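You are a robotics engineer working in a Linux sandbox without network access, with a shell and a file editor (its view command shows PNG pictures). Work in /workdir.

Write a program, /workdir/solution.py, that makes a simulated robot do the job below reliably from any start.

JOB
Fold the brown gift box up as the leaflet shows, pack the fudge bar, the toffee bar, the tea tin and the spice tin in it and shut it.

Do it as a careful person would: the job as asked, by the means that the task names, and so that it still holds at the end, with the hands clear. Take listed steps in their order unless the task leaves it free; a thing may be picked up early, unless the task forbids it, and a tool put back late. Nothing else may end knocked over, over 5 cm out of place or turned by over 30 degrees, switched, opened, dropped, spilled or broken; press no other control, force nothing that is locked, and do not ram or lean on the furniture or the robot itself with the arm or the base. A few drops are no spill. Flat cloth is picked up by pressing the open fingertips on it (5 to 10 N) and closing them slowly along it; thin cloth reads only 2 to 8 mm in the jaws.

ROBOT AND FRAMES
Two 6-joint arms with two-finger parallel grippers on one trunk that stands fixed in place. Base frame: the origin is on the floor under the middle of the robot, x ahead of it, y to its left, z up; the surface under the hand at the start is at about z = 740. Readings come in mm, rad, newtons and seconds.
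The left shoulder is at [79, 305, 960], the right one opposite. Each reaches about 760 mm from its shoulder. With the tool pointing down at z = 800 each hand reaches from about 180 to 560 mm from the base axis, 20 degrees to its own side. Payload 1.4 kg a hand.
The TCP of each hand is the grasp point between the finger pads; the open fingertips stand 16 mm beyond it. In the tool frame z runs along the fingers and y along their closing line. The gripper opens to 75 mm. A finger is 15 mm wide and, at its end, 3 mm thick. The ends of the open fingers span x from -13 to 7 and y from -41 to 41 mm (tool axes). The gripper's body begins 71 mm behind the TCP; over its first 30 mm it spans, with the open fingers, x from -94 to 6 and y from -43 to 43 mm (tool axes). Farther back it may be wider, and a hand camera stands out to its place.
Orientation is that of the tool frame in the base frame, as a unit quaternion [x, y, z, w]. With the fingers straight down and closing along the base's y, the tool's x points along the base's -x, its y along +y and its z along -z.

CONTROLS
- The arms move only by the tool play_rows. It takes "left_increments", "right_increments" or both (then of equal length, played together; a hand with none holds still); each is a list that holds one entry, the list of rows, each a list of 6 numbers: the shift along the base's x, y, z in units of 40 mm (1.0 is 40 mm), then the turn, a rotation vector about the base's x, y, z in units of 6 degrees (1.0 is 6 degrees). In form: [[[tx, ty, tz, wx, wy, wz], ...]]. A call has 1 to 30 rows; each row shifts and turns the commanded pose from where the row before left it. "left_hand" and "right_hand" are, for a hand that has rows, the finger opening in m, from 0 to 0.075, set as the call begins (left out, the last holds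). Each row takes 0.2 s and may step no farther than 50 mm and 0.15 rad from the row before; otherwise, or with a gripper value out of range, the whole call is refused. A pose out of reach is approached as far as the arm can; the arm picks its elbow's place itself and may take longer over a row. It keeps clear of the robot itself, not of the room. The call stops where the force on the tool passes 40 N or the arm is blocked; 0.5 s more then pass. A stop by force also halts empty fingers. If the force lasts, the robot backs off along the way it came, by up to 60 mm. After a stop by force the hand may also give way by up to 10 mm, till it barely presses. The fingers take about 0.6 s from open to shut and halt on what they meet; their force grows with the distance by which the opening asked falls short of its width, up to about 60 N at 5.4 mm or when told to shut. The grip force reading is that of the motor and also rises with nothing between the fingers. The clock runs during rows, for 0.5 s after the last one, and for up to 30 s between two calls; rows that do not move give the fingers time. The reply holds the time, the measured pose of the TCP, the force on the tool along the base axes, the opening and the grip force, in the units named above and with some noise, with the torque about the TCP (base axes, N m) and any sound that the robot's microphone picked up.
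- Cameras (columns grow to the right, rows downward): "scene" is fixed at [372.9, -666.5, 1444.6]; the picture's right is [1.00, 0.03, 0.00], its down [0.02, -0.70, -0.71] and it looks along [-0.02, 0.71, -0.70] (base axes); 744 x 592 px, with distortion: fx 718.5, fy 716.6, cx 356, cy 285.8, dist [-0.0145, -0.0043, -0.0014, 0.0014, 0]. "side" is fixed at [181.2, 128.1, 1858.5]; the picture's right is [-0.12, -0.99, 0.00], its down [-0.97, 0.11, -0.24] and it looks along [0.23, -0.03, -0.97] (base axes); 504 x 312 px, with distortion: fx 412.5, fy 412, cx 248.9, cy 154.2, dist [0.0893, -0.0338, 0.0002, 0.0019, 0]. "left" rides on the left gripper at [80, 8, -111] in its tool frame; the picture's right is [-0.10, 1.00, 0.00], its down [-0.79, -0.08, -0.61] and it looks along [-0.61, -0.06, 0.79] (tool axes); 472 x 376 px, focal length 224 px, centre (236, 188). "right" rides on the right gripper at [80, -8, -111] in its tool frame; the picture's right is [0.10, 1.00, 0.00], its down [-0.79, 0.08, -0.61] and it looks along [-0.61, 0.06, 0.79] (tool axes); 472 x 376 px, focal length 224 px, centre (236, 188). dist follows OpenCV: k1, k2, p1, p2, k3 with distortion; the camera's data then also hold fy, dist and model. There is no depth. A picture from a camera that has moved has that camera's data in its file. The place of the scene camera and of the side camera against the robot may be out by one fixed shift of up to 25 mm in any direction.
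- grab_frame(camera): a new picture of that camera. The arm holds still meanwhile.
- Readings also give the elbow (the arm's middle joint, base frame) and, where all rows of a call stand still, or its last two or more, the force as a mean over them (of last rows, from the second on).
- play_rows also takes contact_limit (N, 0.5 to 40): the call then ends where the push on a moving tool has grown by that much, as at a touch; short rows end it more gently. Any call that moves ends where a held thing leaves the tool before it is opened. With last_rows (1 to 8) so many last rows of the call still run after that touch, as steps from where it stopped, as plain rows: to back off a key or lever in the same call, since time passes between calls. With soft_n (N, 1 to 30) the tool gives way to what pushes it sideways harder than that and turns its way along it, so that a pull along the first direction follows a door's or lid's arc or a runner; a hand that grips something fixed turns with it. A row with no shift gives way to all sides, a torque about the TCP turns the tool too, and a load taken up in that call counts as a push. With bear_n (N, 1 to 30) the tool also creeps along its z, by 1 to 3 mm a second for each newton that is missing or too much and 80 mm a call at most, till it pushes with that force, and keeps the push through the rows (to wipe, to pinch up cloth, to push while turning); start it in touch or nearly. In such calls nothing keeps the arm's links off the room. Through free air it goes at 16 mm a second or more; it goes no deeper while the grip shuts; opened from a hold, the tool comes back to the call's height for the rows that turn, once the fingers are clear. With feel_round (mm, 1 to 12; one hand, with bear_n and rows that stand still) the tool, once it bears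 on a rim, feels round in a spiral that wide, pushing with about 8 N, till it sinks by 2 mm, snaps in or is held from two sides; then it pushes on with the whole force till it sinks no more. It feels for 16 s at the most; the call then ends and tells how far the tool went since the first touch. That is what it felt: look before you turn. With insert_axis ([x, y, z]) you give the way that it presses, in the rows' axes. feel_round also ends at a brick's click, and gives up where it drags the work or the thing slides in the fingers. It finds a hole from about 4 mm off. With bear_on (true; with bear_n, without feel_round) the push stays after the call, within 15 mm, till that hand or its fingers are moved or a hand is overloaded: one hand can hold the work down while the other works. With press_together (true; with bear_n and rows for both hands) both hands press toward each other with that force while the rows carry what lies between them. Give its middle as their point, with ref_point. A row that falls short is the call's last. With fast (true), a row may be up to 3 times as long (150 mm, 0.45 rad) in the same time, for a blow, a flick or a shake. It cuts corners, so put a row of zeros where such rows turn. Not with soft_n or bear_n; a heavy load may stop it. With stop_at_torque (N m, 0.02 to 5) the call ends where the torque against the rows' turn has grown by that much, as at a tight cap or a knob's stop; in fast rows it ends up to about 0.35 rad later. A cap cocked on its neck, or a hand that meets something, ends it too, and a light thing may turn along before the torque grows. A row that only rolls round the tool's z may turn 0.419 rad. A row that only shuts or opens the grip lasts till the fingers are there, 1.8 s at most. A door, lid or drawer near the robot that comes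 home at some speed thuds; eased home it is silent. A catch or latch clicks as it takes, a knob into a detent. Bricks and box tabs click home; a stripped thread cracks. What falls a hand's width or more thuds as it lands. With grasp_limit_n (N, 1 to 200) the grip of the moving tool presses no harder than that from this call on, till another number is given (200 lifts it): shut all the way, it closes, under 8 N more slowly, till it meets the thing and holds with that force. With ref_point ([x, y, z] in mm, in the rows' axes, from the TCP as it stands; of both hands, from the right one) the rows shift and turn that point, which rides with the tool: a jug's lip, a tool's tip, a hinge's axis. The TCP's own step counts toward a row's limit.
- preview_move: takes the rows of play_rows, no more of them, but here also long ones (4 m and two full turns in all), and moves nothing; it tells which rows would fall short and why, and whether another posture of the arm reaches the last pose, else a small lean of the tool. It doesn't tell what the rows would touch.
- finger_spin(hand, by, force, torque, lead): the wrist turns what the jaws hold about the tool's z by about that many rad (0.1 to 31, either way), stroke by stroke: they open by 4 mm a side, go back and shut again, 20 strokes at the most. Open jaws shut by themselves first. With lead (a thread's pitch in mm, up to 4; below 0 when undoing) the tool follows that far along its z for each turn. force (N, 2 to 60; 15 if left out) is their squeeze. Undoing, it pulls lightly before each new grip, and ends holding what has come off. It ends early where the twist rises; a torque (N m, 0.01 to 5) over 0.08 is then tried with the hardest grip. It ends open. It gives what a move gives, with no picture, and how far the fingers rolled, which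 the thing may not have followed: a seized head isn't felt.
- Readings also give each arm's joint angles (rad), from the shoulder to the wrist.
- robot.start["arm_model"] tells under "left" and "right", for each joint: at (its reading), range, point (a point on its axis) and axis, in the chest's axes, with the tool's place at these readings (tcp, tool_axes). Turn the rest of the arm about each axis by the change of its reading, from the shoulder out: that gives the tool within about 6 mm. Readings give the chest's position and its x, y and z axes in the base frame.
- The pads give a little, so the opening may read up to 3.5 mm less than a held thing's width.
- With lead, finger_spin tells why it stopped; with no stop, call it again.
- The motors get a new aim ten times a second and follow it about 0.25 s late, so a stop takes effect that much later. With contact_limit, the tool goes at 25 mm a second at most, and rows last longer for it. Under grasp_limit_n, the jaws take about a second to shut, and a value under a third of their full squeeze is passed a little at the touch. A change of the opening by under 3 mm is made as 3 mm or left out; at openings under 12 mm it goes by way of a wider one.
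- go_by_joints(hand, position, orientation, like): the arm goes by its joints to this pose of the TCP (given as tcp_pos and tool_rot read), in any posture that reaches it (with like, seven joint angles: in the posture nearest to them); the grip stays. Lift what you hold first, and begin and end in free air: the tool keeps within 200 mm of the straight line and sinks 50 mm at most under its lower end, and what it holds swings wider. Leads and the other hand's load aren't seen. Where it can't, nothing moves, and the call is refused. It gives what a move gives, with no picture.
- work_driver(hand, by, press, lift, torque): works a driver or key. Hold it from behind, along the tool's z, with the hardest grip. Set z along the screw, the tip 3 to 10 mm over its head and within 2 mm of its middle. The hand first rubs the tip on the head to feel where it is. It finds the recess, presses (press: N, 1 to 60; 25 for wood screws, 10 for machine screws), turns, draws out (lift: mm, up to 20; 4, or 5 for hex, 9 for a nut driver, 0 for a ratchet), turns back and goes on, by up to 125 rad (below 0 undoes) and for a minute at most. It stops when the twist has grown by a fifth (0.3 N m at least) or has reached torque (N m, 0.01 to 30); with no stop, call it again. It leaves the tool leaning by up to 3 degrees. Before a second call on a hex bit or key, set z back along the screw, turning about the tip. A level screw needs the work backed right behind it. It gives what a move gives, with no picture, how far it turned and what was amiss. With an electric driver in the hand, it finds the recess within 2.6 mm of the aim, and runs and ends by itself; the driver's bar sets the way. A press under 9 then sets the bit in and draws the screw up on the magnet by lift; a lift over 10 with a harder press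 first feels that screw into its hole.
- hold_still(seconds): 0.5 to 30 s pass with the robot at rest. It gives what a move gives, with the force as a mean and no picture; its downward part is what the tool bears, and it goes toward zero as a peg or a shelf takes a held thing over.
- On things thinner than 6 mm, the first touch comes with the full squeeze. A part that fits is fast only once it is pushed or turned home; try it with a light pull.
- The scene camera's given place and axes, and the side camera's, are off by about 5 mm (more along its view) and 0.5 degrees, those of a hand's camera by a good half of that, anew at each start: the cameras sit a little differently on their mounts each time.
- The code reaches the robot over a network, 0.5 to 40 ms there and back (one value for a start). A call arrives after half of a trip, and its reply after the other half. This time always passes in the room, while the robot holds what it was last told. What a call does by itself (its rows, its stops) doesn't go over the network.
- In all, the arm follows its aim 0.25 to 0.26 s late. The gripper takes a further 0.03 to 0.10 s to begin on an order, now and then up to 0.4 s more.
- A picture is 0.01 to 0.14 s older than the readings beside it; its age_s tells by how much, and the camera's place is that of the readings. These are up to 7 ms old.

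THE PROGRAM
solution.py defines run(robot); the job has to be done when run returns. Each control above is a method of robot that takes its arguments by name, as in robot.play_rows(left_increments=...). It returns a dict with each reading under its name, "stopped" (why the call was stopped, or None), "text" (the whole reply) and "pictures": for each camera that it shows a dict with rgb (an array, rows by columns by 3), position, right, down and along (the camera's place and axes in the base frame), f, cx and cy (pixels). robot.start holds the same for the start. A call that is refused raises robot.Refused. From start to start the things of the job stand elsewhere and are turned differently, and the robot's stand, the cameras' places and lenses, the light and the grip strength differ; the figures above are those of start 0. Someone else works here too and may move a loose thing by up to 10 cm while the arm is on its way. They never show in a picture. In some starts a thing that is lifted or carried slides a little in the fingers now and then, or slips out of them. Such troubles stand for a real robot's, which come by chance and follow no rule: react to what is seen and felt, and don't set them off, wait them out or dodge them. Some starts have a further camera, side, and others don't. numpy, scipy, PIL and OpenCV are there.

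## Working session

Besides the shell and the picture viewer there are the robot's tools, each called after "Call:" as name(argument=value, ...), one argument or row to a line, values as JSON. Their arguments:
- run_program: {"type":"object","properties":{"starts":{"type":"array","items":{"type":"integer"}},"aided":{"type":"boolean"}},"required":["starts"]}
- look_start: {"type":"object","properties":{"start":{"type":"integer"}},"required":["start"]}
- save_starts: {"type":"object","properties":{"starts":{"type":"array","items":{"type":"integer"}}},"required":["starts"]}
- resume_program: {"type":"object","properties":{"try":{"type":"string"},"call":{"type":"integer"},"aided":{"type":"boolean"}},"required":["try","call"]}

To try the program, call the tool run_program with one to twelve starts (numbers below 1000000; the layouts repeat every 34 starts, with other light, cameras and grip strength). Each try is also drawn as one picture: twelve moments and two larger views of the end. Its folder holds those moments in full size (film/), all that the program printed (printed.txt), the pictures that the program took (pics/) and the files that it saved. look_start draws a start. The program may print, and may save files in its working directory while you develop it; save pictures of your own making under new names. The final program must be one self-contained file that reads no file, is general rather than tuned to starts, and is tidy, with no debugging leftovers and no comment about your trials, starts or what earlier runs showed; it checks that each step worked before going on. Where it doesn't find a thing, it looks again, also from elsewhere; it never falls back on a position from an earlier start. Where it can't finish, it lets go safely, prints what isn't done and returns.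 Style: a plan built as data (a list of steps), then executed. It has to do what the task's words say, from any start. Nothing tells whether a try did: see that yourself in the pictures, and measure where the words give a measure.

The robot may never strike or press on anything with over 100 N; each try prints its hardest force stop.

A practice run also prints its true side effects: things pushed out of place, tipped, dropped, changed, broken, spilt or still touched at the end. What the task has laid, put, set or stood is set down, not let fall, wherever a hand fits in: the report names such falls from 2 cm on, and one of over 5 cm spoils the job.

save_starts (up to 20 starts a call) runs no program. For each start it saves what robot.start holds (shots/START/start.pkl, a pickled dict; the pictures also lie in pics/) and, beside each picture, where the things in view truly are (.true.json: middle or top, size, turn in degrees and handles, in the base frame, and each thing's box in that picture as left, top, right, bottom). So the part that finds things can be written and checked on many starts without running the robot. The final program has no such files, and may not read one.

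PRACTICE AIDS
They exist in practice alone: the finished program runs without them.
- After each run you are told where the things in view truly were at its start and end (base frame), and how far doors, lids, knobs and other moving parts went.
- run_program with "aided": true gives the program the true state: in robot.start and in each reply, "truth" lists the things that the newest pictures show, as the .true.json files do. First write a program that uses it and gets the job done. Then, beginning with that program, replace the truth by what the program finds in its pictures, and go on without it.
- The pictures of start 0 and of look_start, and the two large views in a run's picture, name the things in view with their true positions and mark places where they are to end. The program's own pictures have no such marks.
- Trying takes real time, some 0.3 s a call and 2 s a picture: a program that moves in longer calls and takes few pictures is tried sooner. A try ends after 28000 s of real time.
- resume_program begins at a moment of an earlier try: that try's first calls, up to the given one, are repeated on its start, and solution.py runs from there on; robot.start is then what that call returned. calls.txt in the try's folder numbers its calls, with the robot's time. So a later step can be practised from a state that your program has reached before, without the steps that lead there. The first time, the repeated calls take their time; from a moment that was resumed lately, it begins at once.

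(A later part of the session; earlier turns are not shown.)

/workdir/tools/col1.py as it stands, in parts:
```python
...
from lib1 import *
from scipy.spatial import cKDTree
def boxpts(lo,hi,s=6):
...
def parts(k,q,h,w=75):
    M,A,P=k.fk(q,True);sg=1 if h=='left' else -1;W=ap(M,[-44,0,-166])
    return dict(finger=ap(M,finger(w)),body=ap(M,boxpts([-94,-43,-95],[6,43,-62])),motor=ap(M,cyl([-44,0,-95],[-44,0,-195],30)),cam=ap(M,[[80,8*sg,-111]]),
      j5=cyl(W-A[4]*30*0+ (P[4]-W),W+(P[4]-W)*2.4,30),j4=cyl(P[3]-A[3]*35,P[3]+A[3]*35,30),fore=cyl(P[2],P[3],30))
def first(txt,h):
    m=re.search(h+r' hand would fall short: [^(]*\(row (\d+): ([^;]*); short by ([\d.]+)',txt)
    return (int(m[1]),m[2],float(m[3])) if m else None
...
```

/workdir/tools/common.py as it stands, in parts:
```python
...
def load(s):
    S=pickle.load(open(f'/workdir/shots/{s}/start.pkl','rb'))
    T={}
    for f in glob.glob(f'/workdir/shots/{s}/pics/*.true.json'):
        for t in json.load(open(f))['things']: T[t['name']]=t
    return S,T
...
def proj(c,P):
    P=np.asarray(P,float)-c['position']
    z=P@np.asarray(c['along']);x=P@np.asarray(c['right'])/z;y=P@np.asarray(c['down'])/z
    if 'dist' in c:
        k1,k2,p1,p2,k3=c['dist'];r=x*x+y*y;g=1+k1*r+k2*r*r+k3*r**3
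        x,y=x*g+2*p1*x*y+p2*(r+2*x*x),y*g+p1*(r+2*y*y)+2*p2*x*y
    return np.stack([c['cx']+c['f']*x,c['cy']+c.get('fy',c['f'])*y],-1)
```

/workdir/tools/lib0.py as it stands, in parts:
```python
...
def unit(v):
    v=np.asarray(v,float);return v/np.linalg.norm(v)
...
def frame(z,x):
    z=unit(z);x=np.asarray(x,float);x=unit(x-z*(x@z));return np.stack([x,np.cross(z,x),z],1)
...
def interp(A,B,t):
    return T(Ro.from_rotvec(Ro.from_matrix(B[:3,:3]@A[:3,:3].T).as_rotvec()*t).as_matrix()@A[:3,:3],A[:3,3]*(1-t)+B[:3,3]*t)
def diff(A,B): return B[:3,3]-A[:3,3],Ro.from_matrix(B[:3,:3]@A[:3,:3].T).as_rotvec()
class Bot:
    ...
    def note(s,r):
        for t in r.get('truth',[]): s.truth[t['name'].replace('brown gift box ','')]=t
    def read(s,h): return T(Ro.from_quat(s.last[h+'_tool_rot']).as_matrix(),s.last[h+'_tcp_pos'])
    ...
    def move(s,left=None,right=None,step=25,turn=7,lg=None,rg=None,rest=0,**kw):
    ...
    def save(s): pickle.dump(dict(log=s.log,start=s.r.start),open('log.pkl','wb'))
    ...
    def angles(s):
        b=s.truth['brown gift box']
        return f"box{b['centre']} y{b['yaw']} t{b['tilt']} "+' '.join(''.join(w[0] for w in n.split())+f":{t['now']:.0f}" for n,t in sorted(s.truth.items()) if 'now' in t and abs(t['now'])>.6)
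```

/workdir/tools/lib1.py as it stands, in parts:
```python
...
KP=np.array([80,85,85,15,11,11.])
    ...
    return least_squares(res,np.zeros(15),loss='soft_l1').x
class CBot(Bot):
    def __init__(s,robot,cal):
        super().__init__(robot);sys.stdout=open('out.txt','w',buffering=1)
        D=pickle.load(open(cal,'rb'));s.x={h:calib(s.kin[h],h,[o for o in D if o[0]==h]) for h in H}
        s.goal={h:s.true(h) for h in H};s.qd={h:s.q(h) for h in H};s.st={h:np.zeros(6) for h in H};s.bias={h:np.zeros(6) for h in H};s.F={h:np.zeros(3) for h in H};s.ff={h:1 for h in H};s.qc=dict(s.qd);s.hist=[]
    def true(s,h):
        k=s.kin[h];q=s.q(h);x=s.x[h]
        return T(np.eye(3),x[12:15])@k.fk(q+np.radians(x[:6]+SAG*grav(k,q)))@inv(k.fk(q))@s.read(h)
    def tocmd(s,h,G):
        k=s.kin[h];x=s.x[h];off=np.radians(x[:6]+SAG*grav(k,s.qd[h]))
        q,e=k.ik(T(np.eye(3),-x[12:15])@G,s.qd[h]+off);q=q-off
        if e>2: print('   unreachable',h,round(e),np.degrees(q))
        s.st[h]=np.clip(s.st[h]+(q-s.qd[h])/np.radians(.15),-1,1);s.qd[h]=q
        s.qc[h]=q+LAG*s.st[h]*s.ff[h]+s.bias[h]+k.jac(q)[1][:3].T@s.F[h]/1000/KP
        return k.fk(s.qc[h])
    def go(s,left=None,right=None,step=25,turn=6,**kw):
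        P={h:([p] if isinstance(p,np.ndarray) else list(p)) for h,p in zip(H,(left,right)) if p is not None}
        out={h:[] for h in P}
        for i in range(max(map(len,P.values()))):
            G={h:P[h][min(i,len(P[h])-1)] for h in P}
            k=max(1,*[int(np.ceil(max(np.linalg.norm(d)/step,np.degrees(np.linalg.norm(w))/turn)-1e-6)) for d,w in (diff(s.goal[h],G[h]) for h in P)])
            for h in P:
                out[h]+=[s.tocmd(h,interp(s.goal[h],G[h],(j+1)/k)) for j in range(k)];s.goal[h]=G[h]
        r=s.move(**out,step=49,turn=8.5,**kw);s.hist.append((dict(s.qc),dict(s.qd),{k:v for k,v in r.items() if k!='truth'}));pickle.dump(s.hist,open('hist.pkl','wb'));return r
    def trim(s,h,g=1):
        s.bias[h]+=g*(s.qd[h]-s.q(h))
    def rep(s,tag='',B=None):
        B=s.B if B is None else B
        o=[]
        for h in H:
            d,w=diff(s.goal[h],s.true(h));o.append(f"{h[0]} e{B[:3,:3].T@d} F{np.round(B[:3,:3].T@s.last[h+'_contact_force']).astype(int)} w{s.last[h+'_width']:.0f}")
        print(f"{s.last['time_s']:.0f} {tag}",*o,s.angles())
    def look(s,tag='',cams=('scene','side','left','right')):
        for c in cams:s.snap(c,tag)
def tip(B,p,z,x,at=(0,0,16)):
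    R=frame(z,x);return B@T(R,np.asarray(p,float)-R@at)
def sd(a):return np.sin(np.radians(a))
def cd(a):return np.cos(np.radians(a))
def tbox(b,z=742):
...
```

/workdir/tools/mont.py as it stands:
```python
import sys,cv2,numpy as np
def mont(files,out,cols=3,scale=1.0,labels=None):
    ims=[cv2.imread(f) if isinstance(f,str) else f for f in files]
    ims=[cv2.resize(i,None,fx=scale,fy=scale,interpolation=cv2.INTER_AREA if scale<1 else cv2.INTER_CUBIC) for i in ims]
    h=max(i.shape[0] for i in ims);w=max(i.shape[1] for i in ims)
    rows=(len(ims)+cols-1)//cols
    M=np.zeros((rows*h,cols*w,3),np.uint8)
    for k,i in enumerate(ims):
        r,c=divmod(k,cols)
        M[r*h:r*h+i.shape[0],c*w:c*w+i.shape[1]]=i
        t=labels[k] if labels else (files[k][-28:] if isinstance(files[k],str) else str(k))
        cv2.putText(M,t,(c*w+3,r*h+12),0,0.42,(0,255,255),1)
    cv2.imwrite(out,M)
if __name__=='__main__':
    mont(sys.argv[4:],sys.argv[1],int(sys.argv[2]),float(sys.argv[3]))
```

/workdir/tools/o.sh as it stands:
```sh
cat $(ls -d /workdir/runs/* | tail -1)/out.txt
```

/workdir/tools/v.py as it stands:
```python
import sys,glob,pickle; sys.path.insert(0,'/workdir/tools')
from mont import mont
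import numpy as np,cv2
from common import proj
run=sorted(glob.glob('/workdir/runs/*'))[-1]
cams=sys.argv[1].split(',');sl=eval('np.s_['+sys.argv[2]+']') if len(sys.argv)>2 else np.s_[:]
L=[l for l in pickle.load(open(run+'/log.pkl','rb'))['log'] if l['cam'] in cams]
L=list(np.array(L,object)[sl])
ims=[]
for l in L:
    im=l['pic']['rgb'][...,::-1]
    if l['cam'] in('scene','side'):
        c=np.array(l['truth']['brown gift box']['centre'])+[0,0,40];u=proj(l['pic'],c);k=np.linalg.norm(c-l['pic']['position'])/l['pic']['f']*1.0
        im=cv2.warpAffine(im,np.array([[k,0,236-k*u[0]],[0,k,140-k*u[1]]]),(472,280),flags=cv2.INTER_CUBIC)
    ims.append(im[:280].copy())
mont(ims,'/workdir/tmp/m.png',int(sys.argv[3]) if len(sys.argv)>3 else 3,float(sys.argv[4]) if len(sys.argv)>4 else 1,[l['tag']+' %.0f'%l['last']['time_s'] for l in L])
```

View /workdir/tmp/m.png

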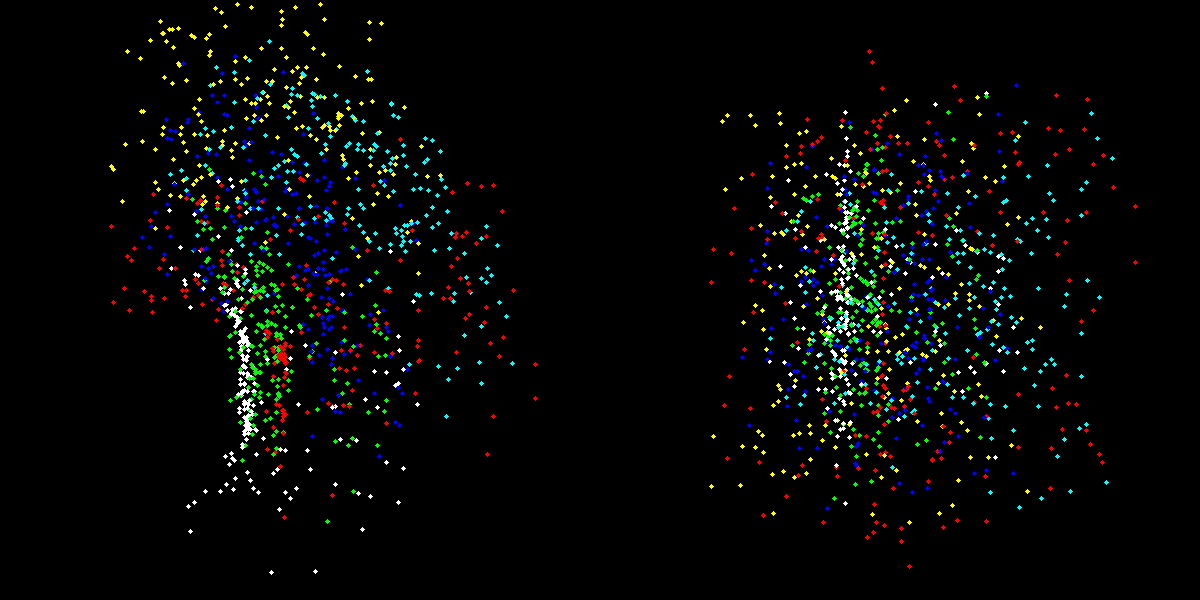

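```bash
cd /workdir; cat > solution.py <<'E'
import sys; sys.path.insert(0,'/workdir/tools')
from lib1 import *
import time
def run(robot):
    b=Bot(robot);sys.stdout=open('out.txt','w',buffering=1);rng=np.random.default_rng(1)
    home={h:T(frame([0,0,-1],[-1,0,0]),[350,s*320,900]) for h,s in zip(H,(1,-1))}
    b.move(home['left'],home['right'],step=45)
    def row(A,B):
        d,w=diff(A,B);return [*map(float,d/40),*map(float,np.degrees(w)/6)]
    def samp(h,p):
        sg=1 if h=='left' else -1
        out=unit(np.r_[p[:2]-[60,sg*300],0])
        return T(rot(np.cross(out,[0,0,1]),rng.uniform(-5,55))@rot(out,rng.uniform(-40,40))@frame([0,0,-1],-out)@rot([0,0,1],rng.uniform(-112,112)),p)
    sh=lambda M,v:T(M[:3,:3],M[:3,3]+v)
    def feas(h,Ms):
        q=b.q(h)
        for M in Ms:
            q,e=b.kin[h].ik(M,q,15)
            if e>.5 or (np.minimum(q-b.kin[h].rng[:,0],b.kin[h].rng[:,1]-q)<.05).any(): return False
        return True
    D=[]
    for n in range(36):
        while True:
            G=samp('right',np.array([420,-30,850.]))
            if feas('right',[interp(b.cmd['right'],G,t) for t in(.25,.5,.75,1)]):break
        w=75*(n%2);b.move(right=G,step=45,turn=8.4,lg=w,rg=w,rest=3)
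        m=0
        while m<20:
            h='left';Gl=samp(h,G[:3,3]+rng.uniform(-1,1,3)*[80,0,50]);v=unit([rng.uniform(-.6,.6),1,rng.uniform(-.1,.2)]);S=sh(Gl,v*220);E=sh(Gl,-v*12)
            if not feas(h,[interp(home[h],S,t) for t in(.33,.66,1)]+[interp(S,E,t) for t in(.5,1)]):continue
            r=robot.preview_move(left_increments=[[row(home[h],S)]+[row(S,interp(S,E,1/29))]*29]);m+=1
            D.append((S,E,r['text'],b.q('right'),w))
    pickle.dump(D,open('prev.pkl','wb'));b.save()
E
cat > tools/col3.py <<'E'
from col1 import *
import collections
run='/workdir/runs/012_start32';st=pickle.load(open(run+'/log.pkl','rb'))['start'];D=pickle.load(open(run+'/prev.pkl','rb'))
K={h:Kin(st['arm_model'][h],np.array(st['chest position'])) for h in H}
R=collections.defaultdict(list)
for S,E,txt,qr,w in D:
    f=first(txt,'left')
    if not f or f[0]<3 or 'other' not in f[1]: continue
    M=interp(S,E,(f[0]-1)/29-f[2]/232);p=parts(K['left'],K['left'].ik(M)[0],'left',w);o={n:cKDTree(v) for n,v in parts(K['right'],qr,'right',w).items()}
    d=min((o[n].query(p[m])[0].min()-22*((m=='cam')+(n=='cam')),m,n) for m in p for n in o);R[(w,*sorted(d[1:]))].append(d[0])
for k,v in sorted(R.items()):print(k,len(v),np.percentile(v,[0,10,50,90,100]))
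E
```

```text
(no output)
```

Call:
run_program(
  starts=[32],
  aided=true,
)

```text
start 32: the program ran to its end; ended at 137 s after 757 calls; force stops 0; side effects: none; picture: runs/012_start32/film.png
truly, at the start (base frame, mm): brown gift box middle [392.0, 22.0, 741.0], turned 170.0 degrees; fudge bar middle [337.0, 372.0, 751.0], turned -130.0 degrees; brown gift box inside top [392.0, 20.0, 743.0], turned 170.0 degrees; toffee bar middle [591.0, -284.0, 751.0], turned 40.0 degrees; tea tin middle [390.0, 271.0, 751.0], turned 16.0 degrees; spice tin middle [385.0, -361.0, 751.0], turned 137.0 degrees; brown gift box right front ear middle [302.0, 144.0, 741.0], turned to -0.0 degrees (shut 90.0, open 0.0); brown gift box right side middle [284.0, 41.0, 741.0], turned to -0.0 degrees (shut 90.0, open 0.0); brown gift box front wall middle [410.0, 125.0, 741.0], turned to -0.0 degrees (shut 90.0, open 0.0); brown gift box wall top middle [415.0, 154.0, 741.0], turned to -0.0 degrees (shut 90.0, open 0.0); brown gift box inner wall middle [420.0, 182.0, 741.0], turned to -0.0 degrees (shut 90.0, open 0.0); brown gift box right lid wing middle [259.0, -165.0, 741.0], turned to 0.0 degrees (shut 90.0, open 0.0); brown gift box lid middle [357.0, -179.0, 741.0], turned to 0.0 degrees (shut 90.0, open 0.0); brown gift box right back ear middle [266.0, -62.0, 741.0], turned to 0.0 degrees (shut 90.0, open 0.0); brown gift box back wall middle [374.0, -81.0, 741.0], turned to -0.0 degrees (shut 90.0, open 0.0); brown gift box lid flap middle [341.0, -273.0, 741.0], turned to 0.0 degrees (shut 90.0, open 0.0)
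truly, at the end (base frame, mm): brown gift box middle [392.0, 22.0, 741.0], turned 170.0 degrees; fudge bar middle [337.0, 372.0, 751.0], turned -130.0 degrees; brown gift box inside top [392.0, 20.0, 743.0], turned 170.0 degrees; toffee bar middle [591.0, -284.0, 751.0], turned 40.0 degrees; tea tin middle [390.0, 271.0, 751.0], turned 16.0 degrees; spice tin middle [385.0, -361.0, 751.0], turned 137.0 degrees; brown gift box back wall middle [374.0, -81.0, 741.0], turned to -0.0 degrees (shut 90.0, open 0.0); brown gift box left side middle [500.0, 3.0, 741.0], turned to -0.0 degrees (shut 90.0, open 0.0); brown gift box left back ear middle [482.0, -99.0, 741.0], turned to 0.0 degrees (shut 90.0, open 0.0); brown gift box right side middle [284.0, 41.0, 741.0], turned to -0.0 degrees (shut 90.0, open 0.0); brown gift box right back ear middle [266.0, -62.0, 741.0], turned to 0.0 degrees (shut 90.0, open 0.0); brown gift box lid middle [357.0, -179.0, 741.0], turned to 0.0 degrees (shut 90.0, open 0.0); brown gift box front wall middle [410.0, 125.0, 741.0], turned to -0.0 degrees (shut 90.0, open 0.0); brown gift box left lid wing middle [454.0, -199.0, 741.0], turned to 0.0 degrees (shut 90.0, open 0.0); brown gift box left front ear middle [518.0, 107.0, 741.0], turned to -0.0 degrees (shut 90.0, open 0.0); brown gift box wall top middle [415.0, 154.0, 741.0], turned to -0.0 degrees (shut 90.0, open 0.0)
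truly, parts that move: brown gift box right front ear turns from 90 (shut) to 0 (open) degrees: -0 at the start, -0 to -0 on the way, -0 at the end; brown gift box right side turns from 90 (shut) to 0 (open) degrees: -0 at the start, -0 to -0 on the way, -0 at the end; brown gift box front wall turns from 90 (shut) to 0 (open) degrees: -0 at the start, -0 to -0 on the way, -0 at the end; brown gift box wall top turns from 90 (shut) to 0 (open) degrees: -0 at the start, -0 to -0 on the way, -0 at the end; brown gift box inner wall turns from 90 (shut) to 0 (open) degrees: -0 at the start, -0 to -0 on the way, -0 at the end; brown gift box right lid wing turns from 90 (shut) to 0 (open) degrees: 0 at the start, 0 to 0 on the way, 0 at the end; brown gift box lid turns from 90 (shut) to 0 (open) degrees: 0 at the start, 0 to 0 on the way, 0 at the end; brown gift box right back ear turns from 90 (shut) to 0 (open) degrees: 0 at the start, 0 to 0 on the way, 0 at the end
```

```bash
cd /workdir/tools; ./o.sh | head -3; python3 col3.py
```

```text
(0, 'body', 'body') 34 [0.3 0.6 1.  3.3 7.5]
(0, 'body', 'cam') 18 [-15.2 -12.6  -8.5   0.1   7.8]
(0, 'body', 'finger') 42 [0.2 0.4 0.8 1.4 1.8]
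(0, 'body', 'j5') 13 [0.7 0.9 1.6 3.9 5.3]
(0, 'body', 'motor') 5 [0.4 0.5 0.9 1.9 2.5]
(0, 'cam', 'cam') 3 [-33.9 -27.3  -1.    7.8  10. ]
(0, 'cam', 'finger') 3 [-11.8 -10.6  -5.7  -0.7   0.5]
(0, 'cam', 'j5') 15 [-15.6 -10.   -1.    4.6   6.7]
(0, 'cam', 'motor') 20 [-19.5 -17.1  -7.6  -1.6   2.8]
(0, 'finger', 'finger') 34 [0.1 0.3 0.6 0.9 1.3]
(0, 'finger', 'j5') 5 [0.4 0.7 1.4 6.5 8.5]
(0, 'finger', 'motor') 2 [1.5 1.6 2.  2.3 2.4]
(0, 'fore', 'j4') 1 [7.2 7.2 7.2 7.2 7.2]
(0, 'fore', 'j5') 1 [1.9 1.9 1.9 1.9 1.9]
(0, 'j4', 'j5') 4 [ 7.6  7.7  8.9 11.9 12.8]
(0, 'j5', 'j5') 21 [0.5 0.9 2.4 4.7 7.9]
(0, 'j5', 'motor') 4 [ 1.6  1.7  3.4  9.9 12. ]
(75, 'body', 'body') 13 [0.2 0.4 0.6 1.2 1.7]
(75, 'body', 'cam') 17 [-20.9 -18.9 -12.6   2.6   5.9]
(75, 'body', 'finger') 59 [0.2 0.4 0.7 1.8 8.1]
(75, 'body', 'j5') 12 [1.2 1.5 2.1 6.9 8. ]
(75, 'body', 'motor') 4 [0.3 0.4 1.  1.9 2.2]
(75, 'cam', 'cam') 2 [-23.8 -23.6 -22.7 -21.9 -21.6]
(75, 'cam', 'finger') 11 [-12.2 -12.2  -7.7  -0.6   0.4]
(75, 'cam', 'j5') 11 [-15.9  -8.6  -1.5   8.3   9.3]
(75, 'cam', 'motor') 25 [-18.3 -18.1  -6.7   0.3   5. ]
(75, 'finger', 'finger') 55 [0.2 0.3 0.6 1.  3. ]
(75, 'finger', 'j5') 7 [0.7 1.5 3.2 7.3 8. ]
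(75, 'finger', 'motor') 7 [0.5 0.6 0.7 2.4 4.7]
(75, 'j4', 'j5') 3 [11.4 11.6 12.6 13.8 14.1]
(75, 'j5', 'j5') 12 [ 0.6  0.8  2.8  3.9 12.7]
(75, 'j5', 'motor') 5 [0.6 1.8 6.2 7.9 9.1]
```

```bash
cd /workdir
python3 - <<'E'
s=open('/workdir/tools/col1.py').read()
a=s.index('from scipy.spatial import cKDTree');b=s.index('def first')
l=open('/workdir/tools/lib1.py').read()
l=l.replace('class CBot',s[a:b]+'class CBot')
l=l.replace("s.goal[h]=G[h]\n","""s.goal[h]=G[h]
            pp={h:parts(s.kin[h],s.qc[h],h,kw.get(h[0]+'g') if kw.get(h[0]+'g') is not None else s.last[h+'_width']) for h in H}
            tr={n:cKDTree(v) for n,v in pp['right'].items()}
            d=min((tr[n].query(v,distance_upper_bound=80)[0].min()-22*((m=='cam')+(n=='cam')),m,n) for m,v in pp['left'].items() for n in tr)
            if d[0]<18:print('   near',d)
            for h in H:
                for n,v in pp[h].items():
                    d=np.hypot(np.maximum(v[:,0]-150,0),np.maximum(abs(v[:,2]-822)-30,0)).min()-25*(n=='cam')
                    if d<18:print('   body',h,n,d)
""")
open('/workdir/tools/lib1.py','w').write(l)
E
cat > solution.py <<'E'
import sys; sys.path.insert(0,'/workdir/tools')
from lib1 import *
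def run(robot):
    b=CBot(robot,'/workdir/runs/004_start32/cal.pkl')
    b.B=B0=tbox(b)
    hold=lambda z:tip(B0,[-20,45,z],[0,-1,-1],[0,-1,0]if 0 else [1,.2,0])
    Y=-20
    sc=lambda X,Z,t=6,w=37.5:tip(b.B,[X,Y,Z],[-sd(t),0,-cd(t)],[0,-1,0],(-1,w*SG,16))@T(np.eye(3),[-1,0,16])@T(rot([0,1,0],-LEAN),[0,0,0])@T(np.eye(3),[1,0,-16])
    LEAN=30
    SG=np.sign(frame([0,0,-1],[0,-1,0])[0,1])
    print(sc(0,0)[:3,2])
    b.go(sc(138,60),hold(60),rg=0)
    b.go(sc(138,15),hold(15),step=10);b.trim('left');b.trim('right');b.look(cams=['scene'])
    b.go(right=hold(5),step=3)
    b.F['right']=np.array([0,0,-22.]);b.go(right=hold(5));b.rep()
    def push(f,z=0):b.F['left']=b.B[:3,:3]@[-f,0,z];b.F['right']=b.B[:3,:3]@[f*.4,0,-22]
    def rp(tag):
        print(tag,ap(inv(b.B)@b.true('left'),[-1,b.last['left_width']/2*SG,16]),np.round(b.B[:3,:3].T@b.last['left_contact_force']),b.angles())
    for t,f,stp,Y in [(6,10,3,0),(10,10,4,0),(4,10,4,0)]:
        b.B=tbox(b);print(t,f,stp)
        b.go([sc(139,20,t),sc(139,10,t)],step=10);b.go(sc(139,2,t),step=3);rp('dn')
        push(f,-f*.3);b.go(sc(134,2,t),hold(5),step=4);b.B=tbox(b);rp('pre')
        push(f,-1);b.go([sc(84+50*cd(a),3+50*sd(a),t) for a in (10,20,30)],step=stp);rp('up')
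        push(0);b.go(sc(84+50*cd(30),50*sd(30),t),hold(5));rp('0')
        if b.truth['right side']['now']>15:break
    b.go(sc(150,35,0,0),lg=0);rp('rel');Y=-40
    if b.truth['right side']['now']>8:
      for A in (60,90,110,130,150):
        b.go([sc(145,7,0,0)]+[sc(84+44*cd(a)+5*sd(a),max(7,44*sd(a)-5*cd(a)),0,0) for a in np.linspace(10,A,8)],step=10);rp(f'A{A}')
        b.look(cams=['scene'])
        b.go([sc(84+44*cd(a)+5*sd(a),44*sd(a),0,0) for a in np.linspace(A,45,5)]+[sc(145,25,0,0)],step=12);rp('rel')
        b.note(robot.hold_still(seconds=5));print(b.angles())
    b.save()
E
```

```text
(no output)
```

Call:
run_program(
  starts=[32],
  aided=true,
)

```text
start 32: the program ran to its end; ended at 33 s after 21 calls; force stops 0; side effects: giftbox is still touched; picture: runs/013_start32/film.png
truly, at the start (base frame, mm): brown gift box middle [392.0, 22.0, 741.0], turned 170.0 degrees; fudge bar middle [337.0, 372.0, 751.0], turned -130.0 degrees; brown gift box inside top [392.0, 20.0, 743.0], turned 170.0 degrees; toffee bar middle [591.0, -284.0, 751.0], turned 40.0 degrees; tea tin middle [390.0, 271.0, 751.0], turned 16.0 degrees; spice tin middle [385.0, -361.0, 751.0], turned 137.0 degrees; brown gift box right front ear middle [302.0, 144.0, 741.0], turned to -0.0 degrees (shut 90.0, open 0.0); brown gift box right side middle [284.0, 41.0, 741.0], turned to -0.0 degrees (shut 90.0, open 0.0); brown gift box front wall middle [410.0, 125.0, 741.0], turned to -0.0 degrees (shut 90.0, open 0.0); brown gift box wall top middle [415.0, 154.0, 741.0], turned to -0.0 degrees (shut 90.0, open 0.0); brown gift box inner wall middle [420.0, 182.0, 741.0], turned to -0.0 degrees (shut 90.0, open 0.0); brown gift box right lid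 wing middle [259.0, -165.0, 741.0], turned to 0.0 degrees (shut 90.0, open 0.0); brown gift box lid middle [357.0, -179.0, 741.0], turned to 0.0 degrees (shut 90.0, open 0.0); brown gift box right back ear middle [266.0, -62.0, 741.0], turned to 0.0 degrees (shut 90.0, open 0.0); brown gift box back wall middle [374.0, -81.0, 741.0], turned to -0.0 degrees (shut 90.0, open 0.0); brown gift box lid flap middle [341.0, -273.0, 741.0], turned to 0.0 degrees (shut 90.0, open 0.0)
truly, at the end (base frame, mm): brown gift box middle [395.0, 22.0, 741.0], turned 169.0 degrees; fudge bar middle [337.0, 372.0, 751.0], turned -130.0 degrees; brown gift box inside top [394.0, 20.0, 743.0], turned 169.0 degrees; toffee bar middle [591.0, -284.0, 751.0], turned 40.0 degrees; tea tin middle [390.0, 271.0, 751.0], turned 16.0 degrees; spice tin middle [385.0, -361.0, 751.0], turned 137.0 degrees; brown gift box back wall middle [374.0, -81.0, 741.0], turned to 0.0 degrees (shut 90.0, open 0.0); brown gift box right side middle [287.0, 43.0, 742.0], turned to 0.0 degrees (shut 90.0, open 0.0); brown gift box left back ear middle [482.0, -102.0, 742.0], turned to 0.0 degrees (shut 90.0, open 0.0); brown gift box left side middle [502.0, 1.0, 742.0], turned to 0.0 degrees (shut 90.0, open 0.0); brown gift box right front ear middle [308.0, 146.0, 742.0], turned to 0.0 degrees (shut 90.0, open 0.0); brown gift box right back ear middle [267.0, -59.0, 742.0], turned to 0.0 degrees (shut 90.0, open 0.0); brown gift box lid middle [355.0, -178.0, 742.0], turned to -0.0 degrees (shut 90.0, open 0.0); brown gift box front wall middle [415.0, 125.0, 742.0], turned to 0.0 degrees (shut 90.0, open 0.0); brown gift box left lid wing middle [451.0, -201.0, 742.0], turned to 0.0 degrees (shut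 90.0, open 0.0); brown gift box left front ear middle [523.0, 104.0, 742.0], turned to 0.0 degrees (shut 90.0, open 0.0)
truly, parts that move: brown gift box right front ear turns from 90 (shut) to 0 (open) degrees: -0 at the start, -0 to -0 on the way, 0 at the end; brown gift box right side turns from 90 (shut) to 0 (open) degrees: -0 at the start, -0 to 0.1 on the way, 0 at the end; brown gift box front wall turns from 90 (shut) to 0 (open) degrees: -0 at the start, -0 to -0 on the way, 0 at the end; brown gift box wall top turns from 90 (shut) to 0 (open) degrees: -0 at the start, -0 to -0 on the way, 0 at the end; brown gift box inner wall turns from 90 (shut) to 0 (open) degrees: -0 at the start, -0 to -0 on the way, -0 at the end; brown gift box right lid wing turns from 90 (shut) to 0 (open) degrees: 0 at the start, 0 to 0 on the way, 0 at the end; brown gift box lid turns from 90 (shut) to 0 (open) degrees: 0 at the start, 0 to 0 on the way, -0 at the end; brown gift box right back ear turns from 90 (shut) to 0 (open) degrees: 0 at the start, 0 to 0 on the way, 0 at the end
```

```bash
cd /workdir; tools/o.sh
```

```text
[ 0.  -0.5 -0.9]
11  l e[ 1.3  0.1 -1.5] F[0 0 2] w75 r e[ 3.8  5.2 -9.3] F[-3 -2 17] w0 box[392.0, 22.0, 741.0] y170.0 t0 
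6 10 3
dn [139.   -0.4   3.2] [-0. -1.  5.] box[392.0, 22.0, 741.0] y170.0 t0 
pre [131.1  -5.1   3.2] [7. 1. 2.] box[392.0, 22.0, 741.0] y170.0 t0 
up [70.7  7.3 46.9] [ 3. -2. -2.] box[393.0, 22.0, 741.0] y170.0 t0 
0 [120.3   1.2  27. ] [ 1. -3.  1.] box[393.0, 22.0, 741.0] y170.0 t0 
10 10 4
dn [139.   -0.8   3.6] [ 0. -0.  6.] box[393.0, 22.0, 741.0] y170.0 t0 
pre [131.5  -4.9   3.2] [12. -2.  5.] box[393.0, 22.0, 741.0] y169.0 t0 
up [73.1  5.5 47.4] [ 0.  0. -3.] box[394.0, 22.0, 741.0] y169.0 t0 
0 [120.4   1.2  28.3] [ 1. -1.  1.] box[394.0, 22.0, 741.0] y169.0 t0 
4 10 4
dn [139.7   0.4   3.1] [ 1. -0.  5.] box[394.0, 22.0, 741.0] y169.0 t0 
pre [131.2  -2.8   2.5] [10. -0.  4.] box[394.0, 22.0, 741.0] y169.0 t0 
up [69.8  6.8 45.4] [ 1.  1. -2.] box[395.0, 22.0, 741.0] y169.0 t0 
0 [118.1   1.9  25.7] [0. 1. 2.] box[395.0, 22.0, 741.0] y169.0 t0 
rel [148.7   2.1  37. ] [-5.  1. -2.] box[395.0, 22.0, 741.0] y169.0 t0 
```

```bash
cd /workdir; python3 - <<'E'
import sys; sys.path.insert(0,'tools')
from common import *
from mont import mont
ims=[]
k=4.5
xs=np.arange(850,100,-k);ys=np.arange(640,-640,-k)
Y,X=np.meshgrid(ys,xs)
for s in range(34):
    S,T=load(s);cam=S['pictures']['scene']
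    uv=proj(cam,np.stack([X,Y,X*0+740],-1)).astype(np.float32)
    r=cv2.remap(cv2.GaussianBlur(cam['rgb'][...,::-1],(0,0),1),uv[...,0],uv[...,1],cv2.INTER_LINEAR)
    r=np.clip(r*(130/np.median(r[60:110,90:200,1])),0,255).astype(np.uint8)
    for x in (200,300,700): r[int((850-x)/k),::6]=(255,255,0)
    ims.append(r)
mont(ims,'tmp/m.png',6,1,[str(i) for i in range(34)])
E
```

```text
(no output)
```

View /workdir/tmp/m.png

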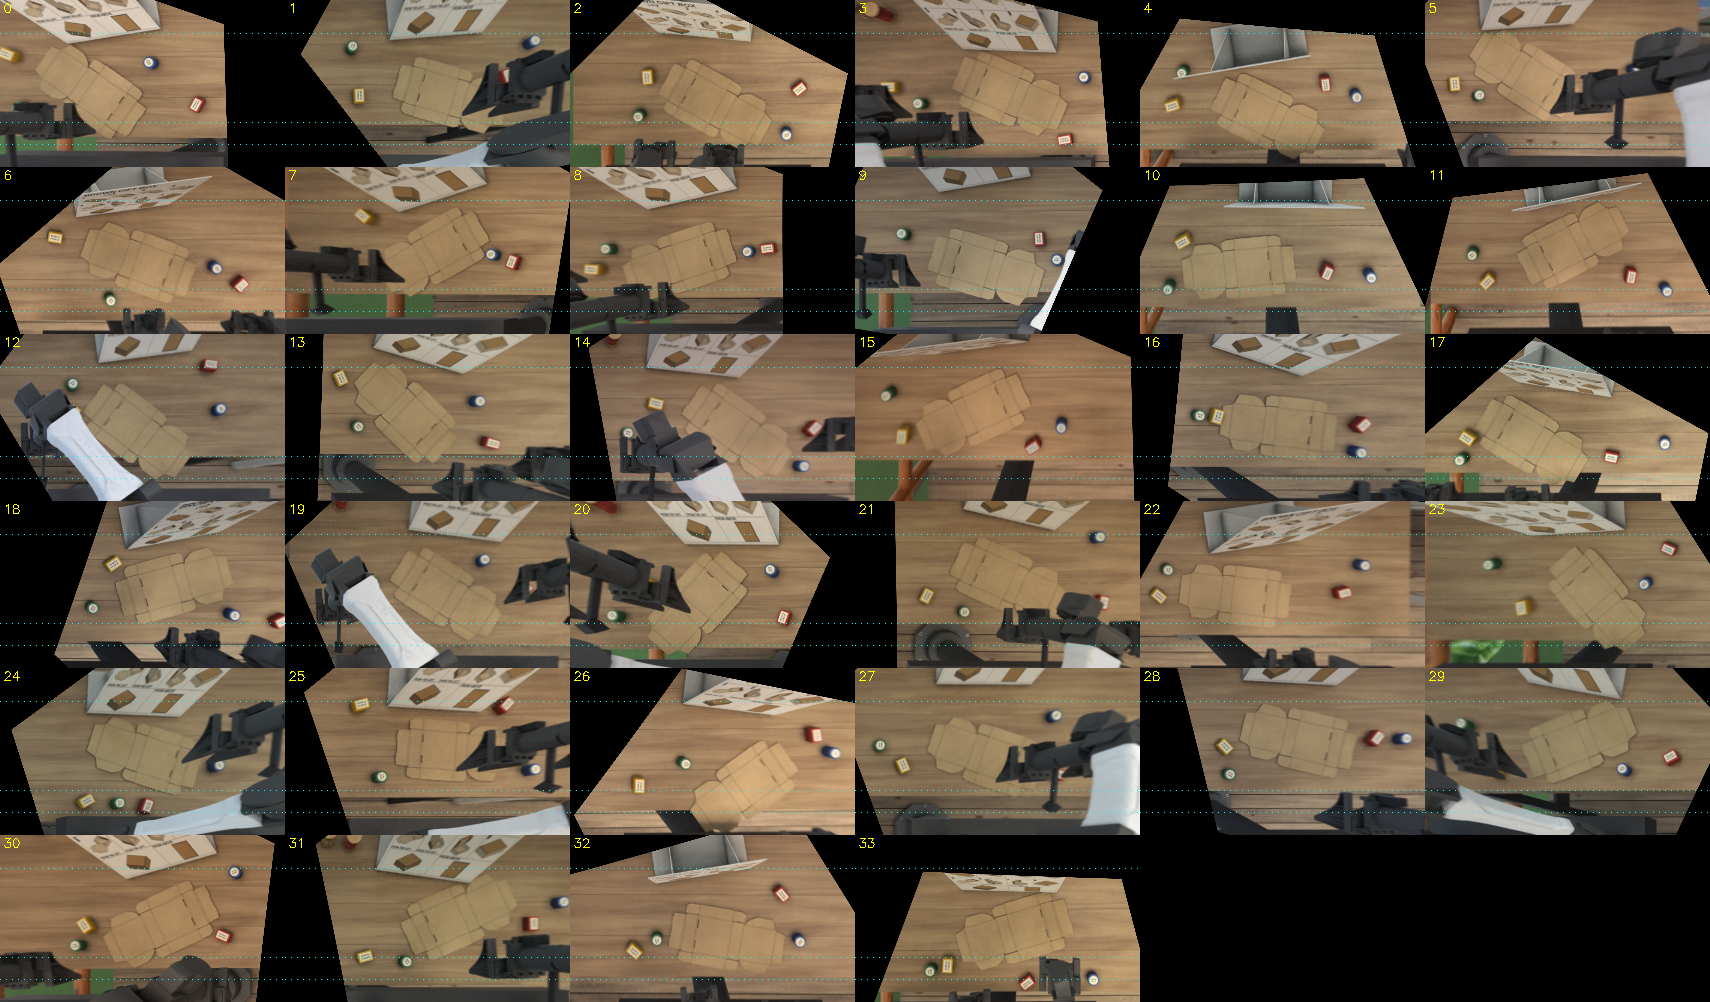

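```bash
cd /workdir
python3 - <<'E'
l=open('/workdir/tools/lib1.py').read()
l=l.replace("s.qc[h]=q+LAG*s.st[h]*s.ff[h]+s.bias[h]+k.jac(q)[1][:3].T@s.F[h]/1000/KP","J=k.jac(q)[1];s.qc[h]=q+LAG*s.st[h]*s.ff[h]+s.bias[h]+J.T@np.r_[s.F[h],np.cross(G[:3,:3]@s.Fat[h],s.F[h])]/1000/KP")
l=l.replace("s.hist=[]","s.hist=[];s.Fat={h:np.array([-1,0,16.]) for h in H}")
open('/workdir/tools/lib1.py','w').write(l)
E
cat > solution.py <<'E'
import sys; sys.path.insert(0,'/workdir/tools')
from lib1 import *
def run(robot):
    b=CBot(robot,'/workdir/runs/004_start32/cal.pkl')
    b.B=B0=tbox(b,742.5)
    SG=np.sign(frame([0,0,-1],[0,-1,0])[0,1])
    inn=lambda X,Z,t,w:tip(b.B,[X,0,Z],[sd(t),0,-cd(t)],[0,-1,0],(-1,-w/2*SG,16))
    b.go(inn(64,60,-2,75),tip(b.B,[110,150,60],[0,-1,-.8],[0,1,0]))
    b.go(inn(64,15,-2,75),step=10);b.trim('left');b.look(cams=['scene'])
    def rp(tag):
        M=inv(b.B)@b.true('left');w=b.last['left_width']
        print(tag,ap(M,[-1,-w/2*SG,16]),ap(M,[-1,w/2*SG,16]),w,b.last['left_grip_force'],np.round(b.B[:3,:3].T@b.last['left_contact_force']),b.angles())
    b.go(inn(64,2.7,-2,75),step=3);rp('dn')
    b.F['left']=np.array([0,0,-22.]);b.Fat['left']=np.array([-1,-22*SG,16]);b.go(inn(64,2.7,-2,75));rp('press')
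    b.go(inn(64,2.7,-2,72),lg=0,grasp_limit_n=12,rest=4);rp('shut');b.look(cams=['right'])
    w=b.last['left_width'];b.Fat['left']=np.array([-1,-w/2*SG,16])
    for t in (5,10,20,30,40):
        b.go(inn(64,2.7,t,b.last['left_width']),turn=3);rp(f't{t}')
    b.look(cams=['right'])
    b.F['left']*=0;b.go(inn(64,5,40,75),lg=75);rp('open');b.look(cams=['right'])
    b.note(robot.hold_still(seconds=5));print(b.angles())
    b.save()
E
```

```text
(no output)
```

Call:
run_program(
  starts=[32],
  aided=true,
)

```text
start 32: the program ran to its end; ended at 25 s after 16 calls; force stops 1, the hardest at 48 N; side effects: giftbox is still touched; picture: runs/014_start32/film.png
truly, at the start (base frame, mm): brown gift box middle [392.0, 22.0, 741.0], turned 170.0 degrees; fudge bar middle [337.0, 372.0, 751.0], turned -130.0 degrees; brown gift box inside top [392.0, 20.0, 743.0], turned 170.0 degrees; toffee bar middle [591.0, -284.0, 751.0], turned 40.0 degrees; tea tin middle [390.0, 271.0, 751.0], turned 16.0 degrees; spice tin middle [385.0, -361.0, 751.0], turned 137.0 degrees; brown gift box right front ear middle [302.0, 144.0, 741.0], turned to -0.0 degrees (shut 90.0, open 0.0); brown gift box right side middle [284.0, 41.0, 741.0], turned to -0.0 degrees (shut 90.0, open 0.0); brown gift box front wall middle [410.0, 125.0, 741.0], turned to -0.0 degrees (shut 90.0, open 0.0); brown gift box wall top middle [415.0, 154.0, 741.0], turned to -0.0 degrees (shut 90.0, open 0.0); brown gift box inner wall middle [420.0, 182.0, 741.0], turned to -0.0 degrees (shut 90.0, open 0.0); brown gift box right lid wing middle [259.0, -165.0, 741.0], turned to 0.0 degrees (shut 90.0, open 0.0); brown gift box lid middle [357.0, -179.0, 741.0], turned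 to 0.0 degrees (shut 90.0, open 0.0); brown gift box right back ear middle [266.0, -62.0, 741.0], turned to 0.0 degrees (shut 90.0, open 0.0); brown gift box back wall middle [374.0, -81.0, 741.0], turned to -0.0 degrees (shut 90.0, open 0.0); brown gift box lid flap middle [341.0, -273.0, 741.0], turned to 0.0 degrees (shut 90.0, open 0.0)
truly, at the end (base frame, mm): brown gift box middle [428.0, -7.0, 741.0], turned 172.0 degrees; fudge bar middle [337.0, 372.0, 751.0], turned -130.0 degrees; brown gift box inside top [428.0, -9.0, 743.0], turned 172.0 degrees; toffee bar middle [591.0, -284.0, 751.0], turned 40.0 degrees; tea tin middle [390.0, 271.0, 751.0], turned 16.0 degrees; spice tin middle [385.0, -361.0, 751.0], turned 137.0 degrees; brown gift box right side middle [320.0, 8.0, 744.0], turned to 6.3 degrees (shut 90.0, open 0.0); brown gift box right back ear middle [305.0, -95.0, 744.0], turned to 0.0 degrees (shut 90.0, open 0.0); brown gift box right front ear middle [335.0, 112.0, 744.0], turned to 0.1 degrees (shut 90.0, open 0.0); brown gift box right lid wing middle [301.0, -199.0, 742.0], turned to 0.0 degrees (shut 90.0, open 0.0); brown gift box front wall middle [443.0, 97.0, 742.0], turned to 0.0 degrees (shut 90.0, open 0.0); brown gift box back wall middle [413.0, -111.0, 742.0], turned to 0.0 degrees (shut 90.0, open 0.0); brown gift box wall top middle [447.0, 125.0, 742.0], turned to -0.0 degrees (shut 90.0, open 0.0); brown gift box inner wall middle [451.0, 153.0, 742.0], turned to -0.0 degrees (shut 90.0, open 0.0); brown gift box lid middle [399.0, -209.0, 742.0], turned to -0.0 degrees (shut 90.0, open 0.0); brown gift box left side middle [537.0, -23.0, 742.0], turned to 0.0 degrees (shut 90.0, open 0.0)
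truly, parts that move: brown gift box right front ear turns from 90 (shut) to 0 (open) degrees: -0 at the start, -0 to 0.1 on the way, 0.1 at the end; brown gift box right side turns from 90 (shut) to 0 (open) degrees: -0 at the start, -0 to 17.3 on the way, 6.3 at the end; brown gift box front wall turns from 90 (shut) to 0 (open) degrees: -0 at the start, -0 to 0.2 on the way, 0 at the end; brown gift box wall top turns from 90 (shut) to 0 (open) degrees: -0 at the start, -0 to -0 on the way, -0 at the end; brown gift box inner wall turns from 90 (shut) to 0 (open) degrees: -0 at the start, -0 to -0 on the way, -0 at the end; brown gift box right lid wing turns from 90 (shut) to 0 (open) degrees: 0 at the start, 0 to 0 on the way, 0 at the end; brown gift box lid turns from 90 (shut) to 0 (open) degrees: 0 at the start, 0 to 0 on the way, -0 at the end; brown gift box right back ear turns from 90 (shut) to 0 (open) degrees: 0 at the start, 0 to 0 on the way, 0 at the end
```

```bash
cd /workdir; tools/o.sh; python3 tools/v.py right
```

```text
   near (np.float64(13.726446494938951), 'j5', 'finger')
   near (np.float64(13.61201927708212), 'j5', 'finger')
dn [64.7 -1.4  2.6] [139.5  -1.3  -0.3] 74.9 0.1 [-1.  0.  2.] box[392.0, 22.0, 741.0] y170.0 t0 
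press [68.   0.  -0.8] [142.9  -0.   -2.5] 74.9 0.0 [-0. -2. 22.] box[392.0, 22.0, 741.0] y170.0 t0 
shut [67.8 -1.4 -0.5] [137.1  -1.5  -2.2] 69.3 15.6 [ 2. -2. 19.] box[391.0, 22.0, 741.0] y170.0 t0 
t5 [67.3 -1.7 -0.8] [136.   -1.8   6.4] 69.0 13.3 [ 2. -1. 20.] box[391.0, 22.0, 741.0] y170.0 t0 rs:10
t10 [66.9 -1.5 -0.8] [134.   -1.7  12. ] 68.3 9.4 [ 3. -1. 18.] box[391.0, 22.0, 741.0] y170.0 t0 rs:17
t20 [69.1 -0.1 -0.5] [122.4  -0.8  19.2] 56.8 0.0 [-1.  0. 16.] box[391.0, 22.0, 741.0] y170.0 t0 rs:6
t30 [72.9  0.3 -0.8] [92.3 -0.1 10.3] 22.4 0.1 [-4.  3. 16.] box[387.0, 22.0, 741.0] y170.0 t0 rs:6
   unreachable left 2 [ 44.3  71.2  49.4  87.8  72.1 -65.4]
   unreachable left 41 [ 43.6  76.9  39.3  87.8  71.3 -66.8]
   unreachable left 123 [ 42.9  91.9   6.7  87.8  70.5 -68.1]
   ! ['stops so far: 1, the hardest at 48 N', 'stopped in row 5 (left hand): the force on the tool passed its limit at 48 N (the readings are from after the stop); the commanded pose is now the measured one']
   STOP stopped in row 5 (left hand): the force on the tool passed its limit at 48 N (the readings are from after the stop); the commanded pose is now the measured one
t40 [69.2  4.8  2. ] [69.8  4.8  2.4] 0.7 0.0 [-6.  5.  1.] box[392.0, 18.0, 741.0] y172.0 t0 rs:6
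   unreachable left 71 [ 43.6  78.8  34.1  87.5  70.1 -67.7]
   unreachable left 46 [ 44.2  73.2  44.   87.7  69.7 -67.1]
   ! ['stops so far: 1, the hardest at 48 N']
open [25.2 26.5  2.4] [88.7 21.2 40.5] 74.2 0.0 [-10.   6.   4.] box[429.0, -7.0, 741.0] y172.0 t0 rs:6
box[428.0, -7.0, 741.0] y172.0 t0 rs:6
```

```bash
cd /workdir
cat > solution.py <<'E'
import sys; sys.path.insert(0,'/workdir/tools')
from lib1 import *
def run(robot):
    b=CBot(robot,'/workdir/runs/004_start32/cal.pkl')
    b.B=B0=tbox(b,742.5)
    SG=np.sign(frame([0,0,-1],[0,-1,0])[0,1])
    inn=lambda X,Z,t,w:tip(b.B,[X,0,Z],[sd(t),0,-cd(t)],[0,-1,0],(-1,-w/2*SG,16))
    b.go(inn(64,60,-2,75),tip(b.B,[0,170,100],[0,-1,-1],[1,.2,0]),rg=0)
    b.go(inn(64,15,-2,75),step=10);b.trim('left');b.look(cams=['scene'])
    def rp(tag):
        M=inv(b.B)@b.true('left');w=b.last['left_width']
        print(tag,ap(M,[-1,w/2*SG,16]),w,b.last['left_grip_force'],np.round(b.B[:3,:3].T@b.last.get('left_mean force',b.last['left_contact_force']),1),b.angles())
    b.go(inn(64,2.7,-2,75),step=3)
    b.F['left']=np.array([0,0,-22.]);b.Fat['left']=np.array([-1,-22*SG,16]);b.go(inn(64,2.7,-2,75))
    b.go(inn(64,2.7,-2,72),lg=0,grasp_limit_n=14,rest=2);rp('shut')
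    w=b.last['left_width'];b.Fat['left']=np.array([-1,-w/2*SG,16])
    b.go(inn(64,2.7,18,b.last['left_width']),turn=7);rp('t18')
    b.go(lg=75);rp('open');b.F['left']*=0;b.go(inn(64,4,18,75));b.go(inn(80,60,0,75))
    b.B=tbox(b,742.5)
    hold=lambda z:tip(b.B,[-10,50,z],[0,-1,-1],[1,.2,0])
    def sc(X,Z,t):return tip(b.B,[X,-35,Z],[-sd(t),.35,-cd(t)],[0,-1,0],(-1,0,16))
    b.go(sc(145,40,20),hold(50),lg=0);b.go(sc(145,10,20),hold(15));b.trim('left');b.trim('right');b.go(sc(142,4.5,20),hold(4),step=3)
    b.F['right']=np.array([0,0,-15.]);b.go(right=hold(4));b.rep()
    for A in (35,60,90,110,130,150):
        a0=b.truth['right side']['now']
        b.go([sc(84+43*cd(a)+5*sd(a),max(4.5,43*sd(a)-4*cd(a)),20) for a in np.linspace(a0-10,A,7)],step=8,rest=3);rp(f'A{A}')
        b.go([sc(84+46*cd(a)+5*sd(a),max(4.5,46*sd(a)-4*cd(a)),20) for a in np.linspace(A,max(A-70,0),4)],step=12,rest=3);rp('rel')
        b.note(robot.hold_still(seconds=10 if A==110 else 2));print(b.angles())
    b.look(cams=['scene']);b.note(robot.hold_still(seconds=20));print(b.angles())
    b.save()
E
```

```text
(no output)
```

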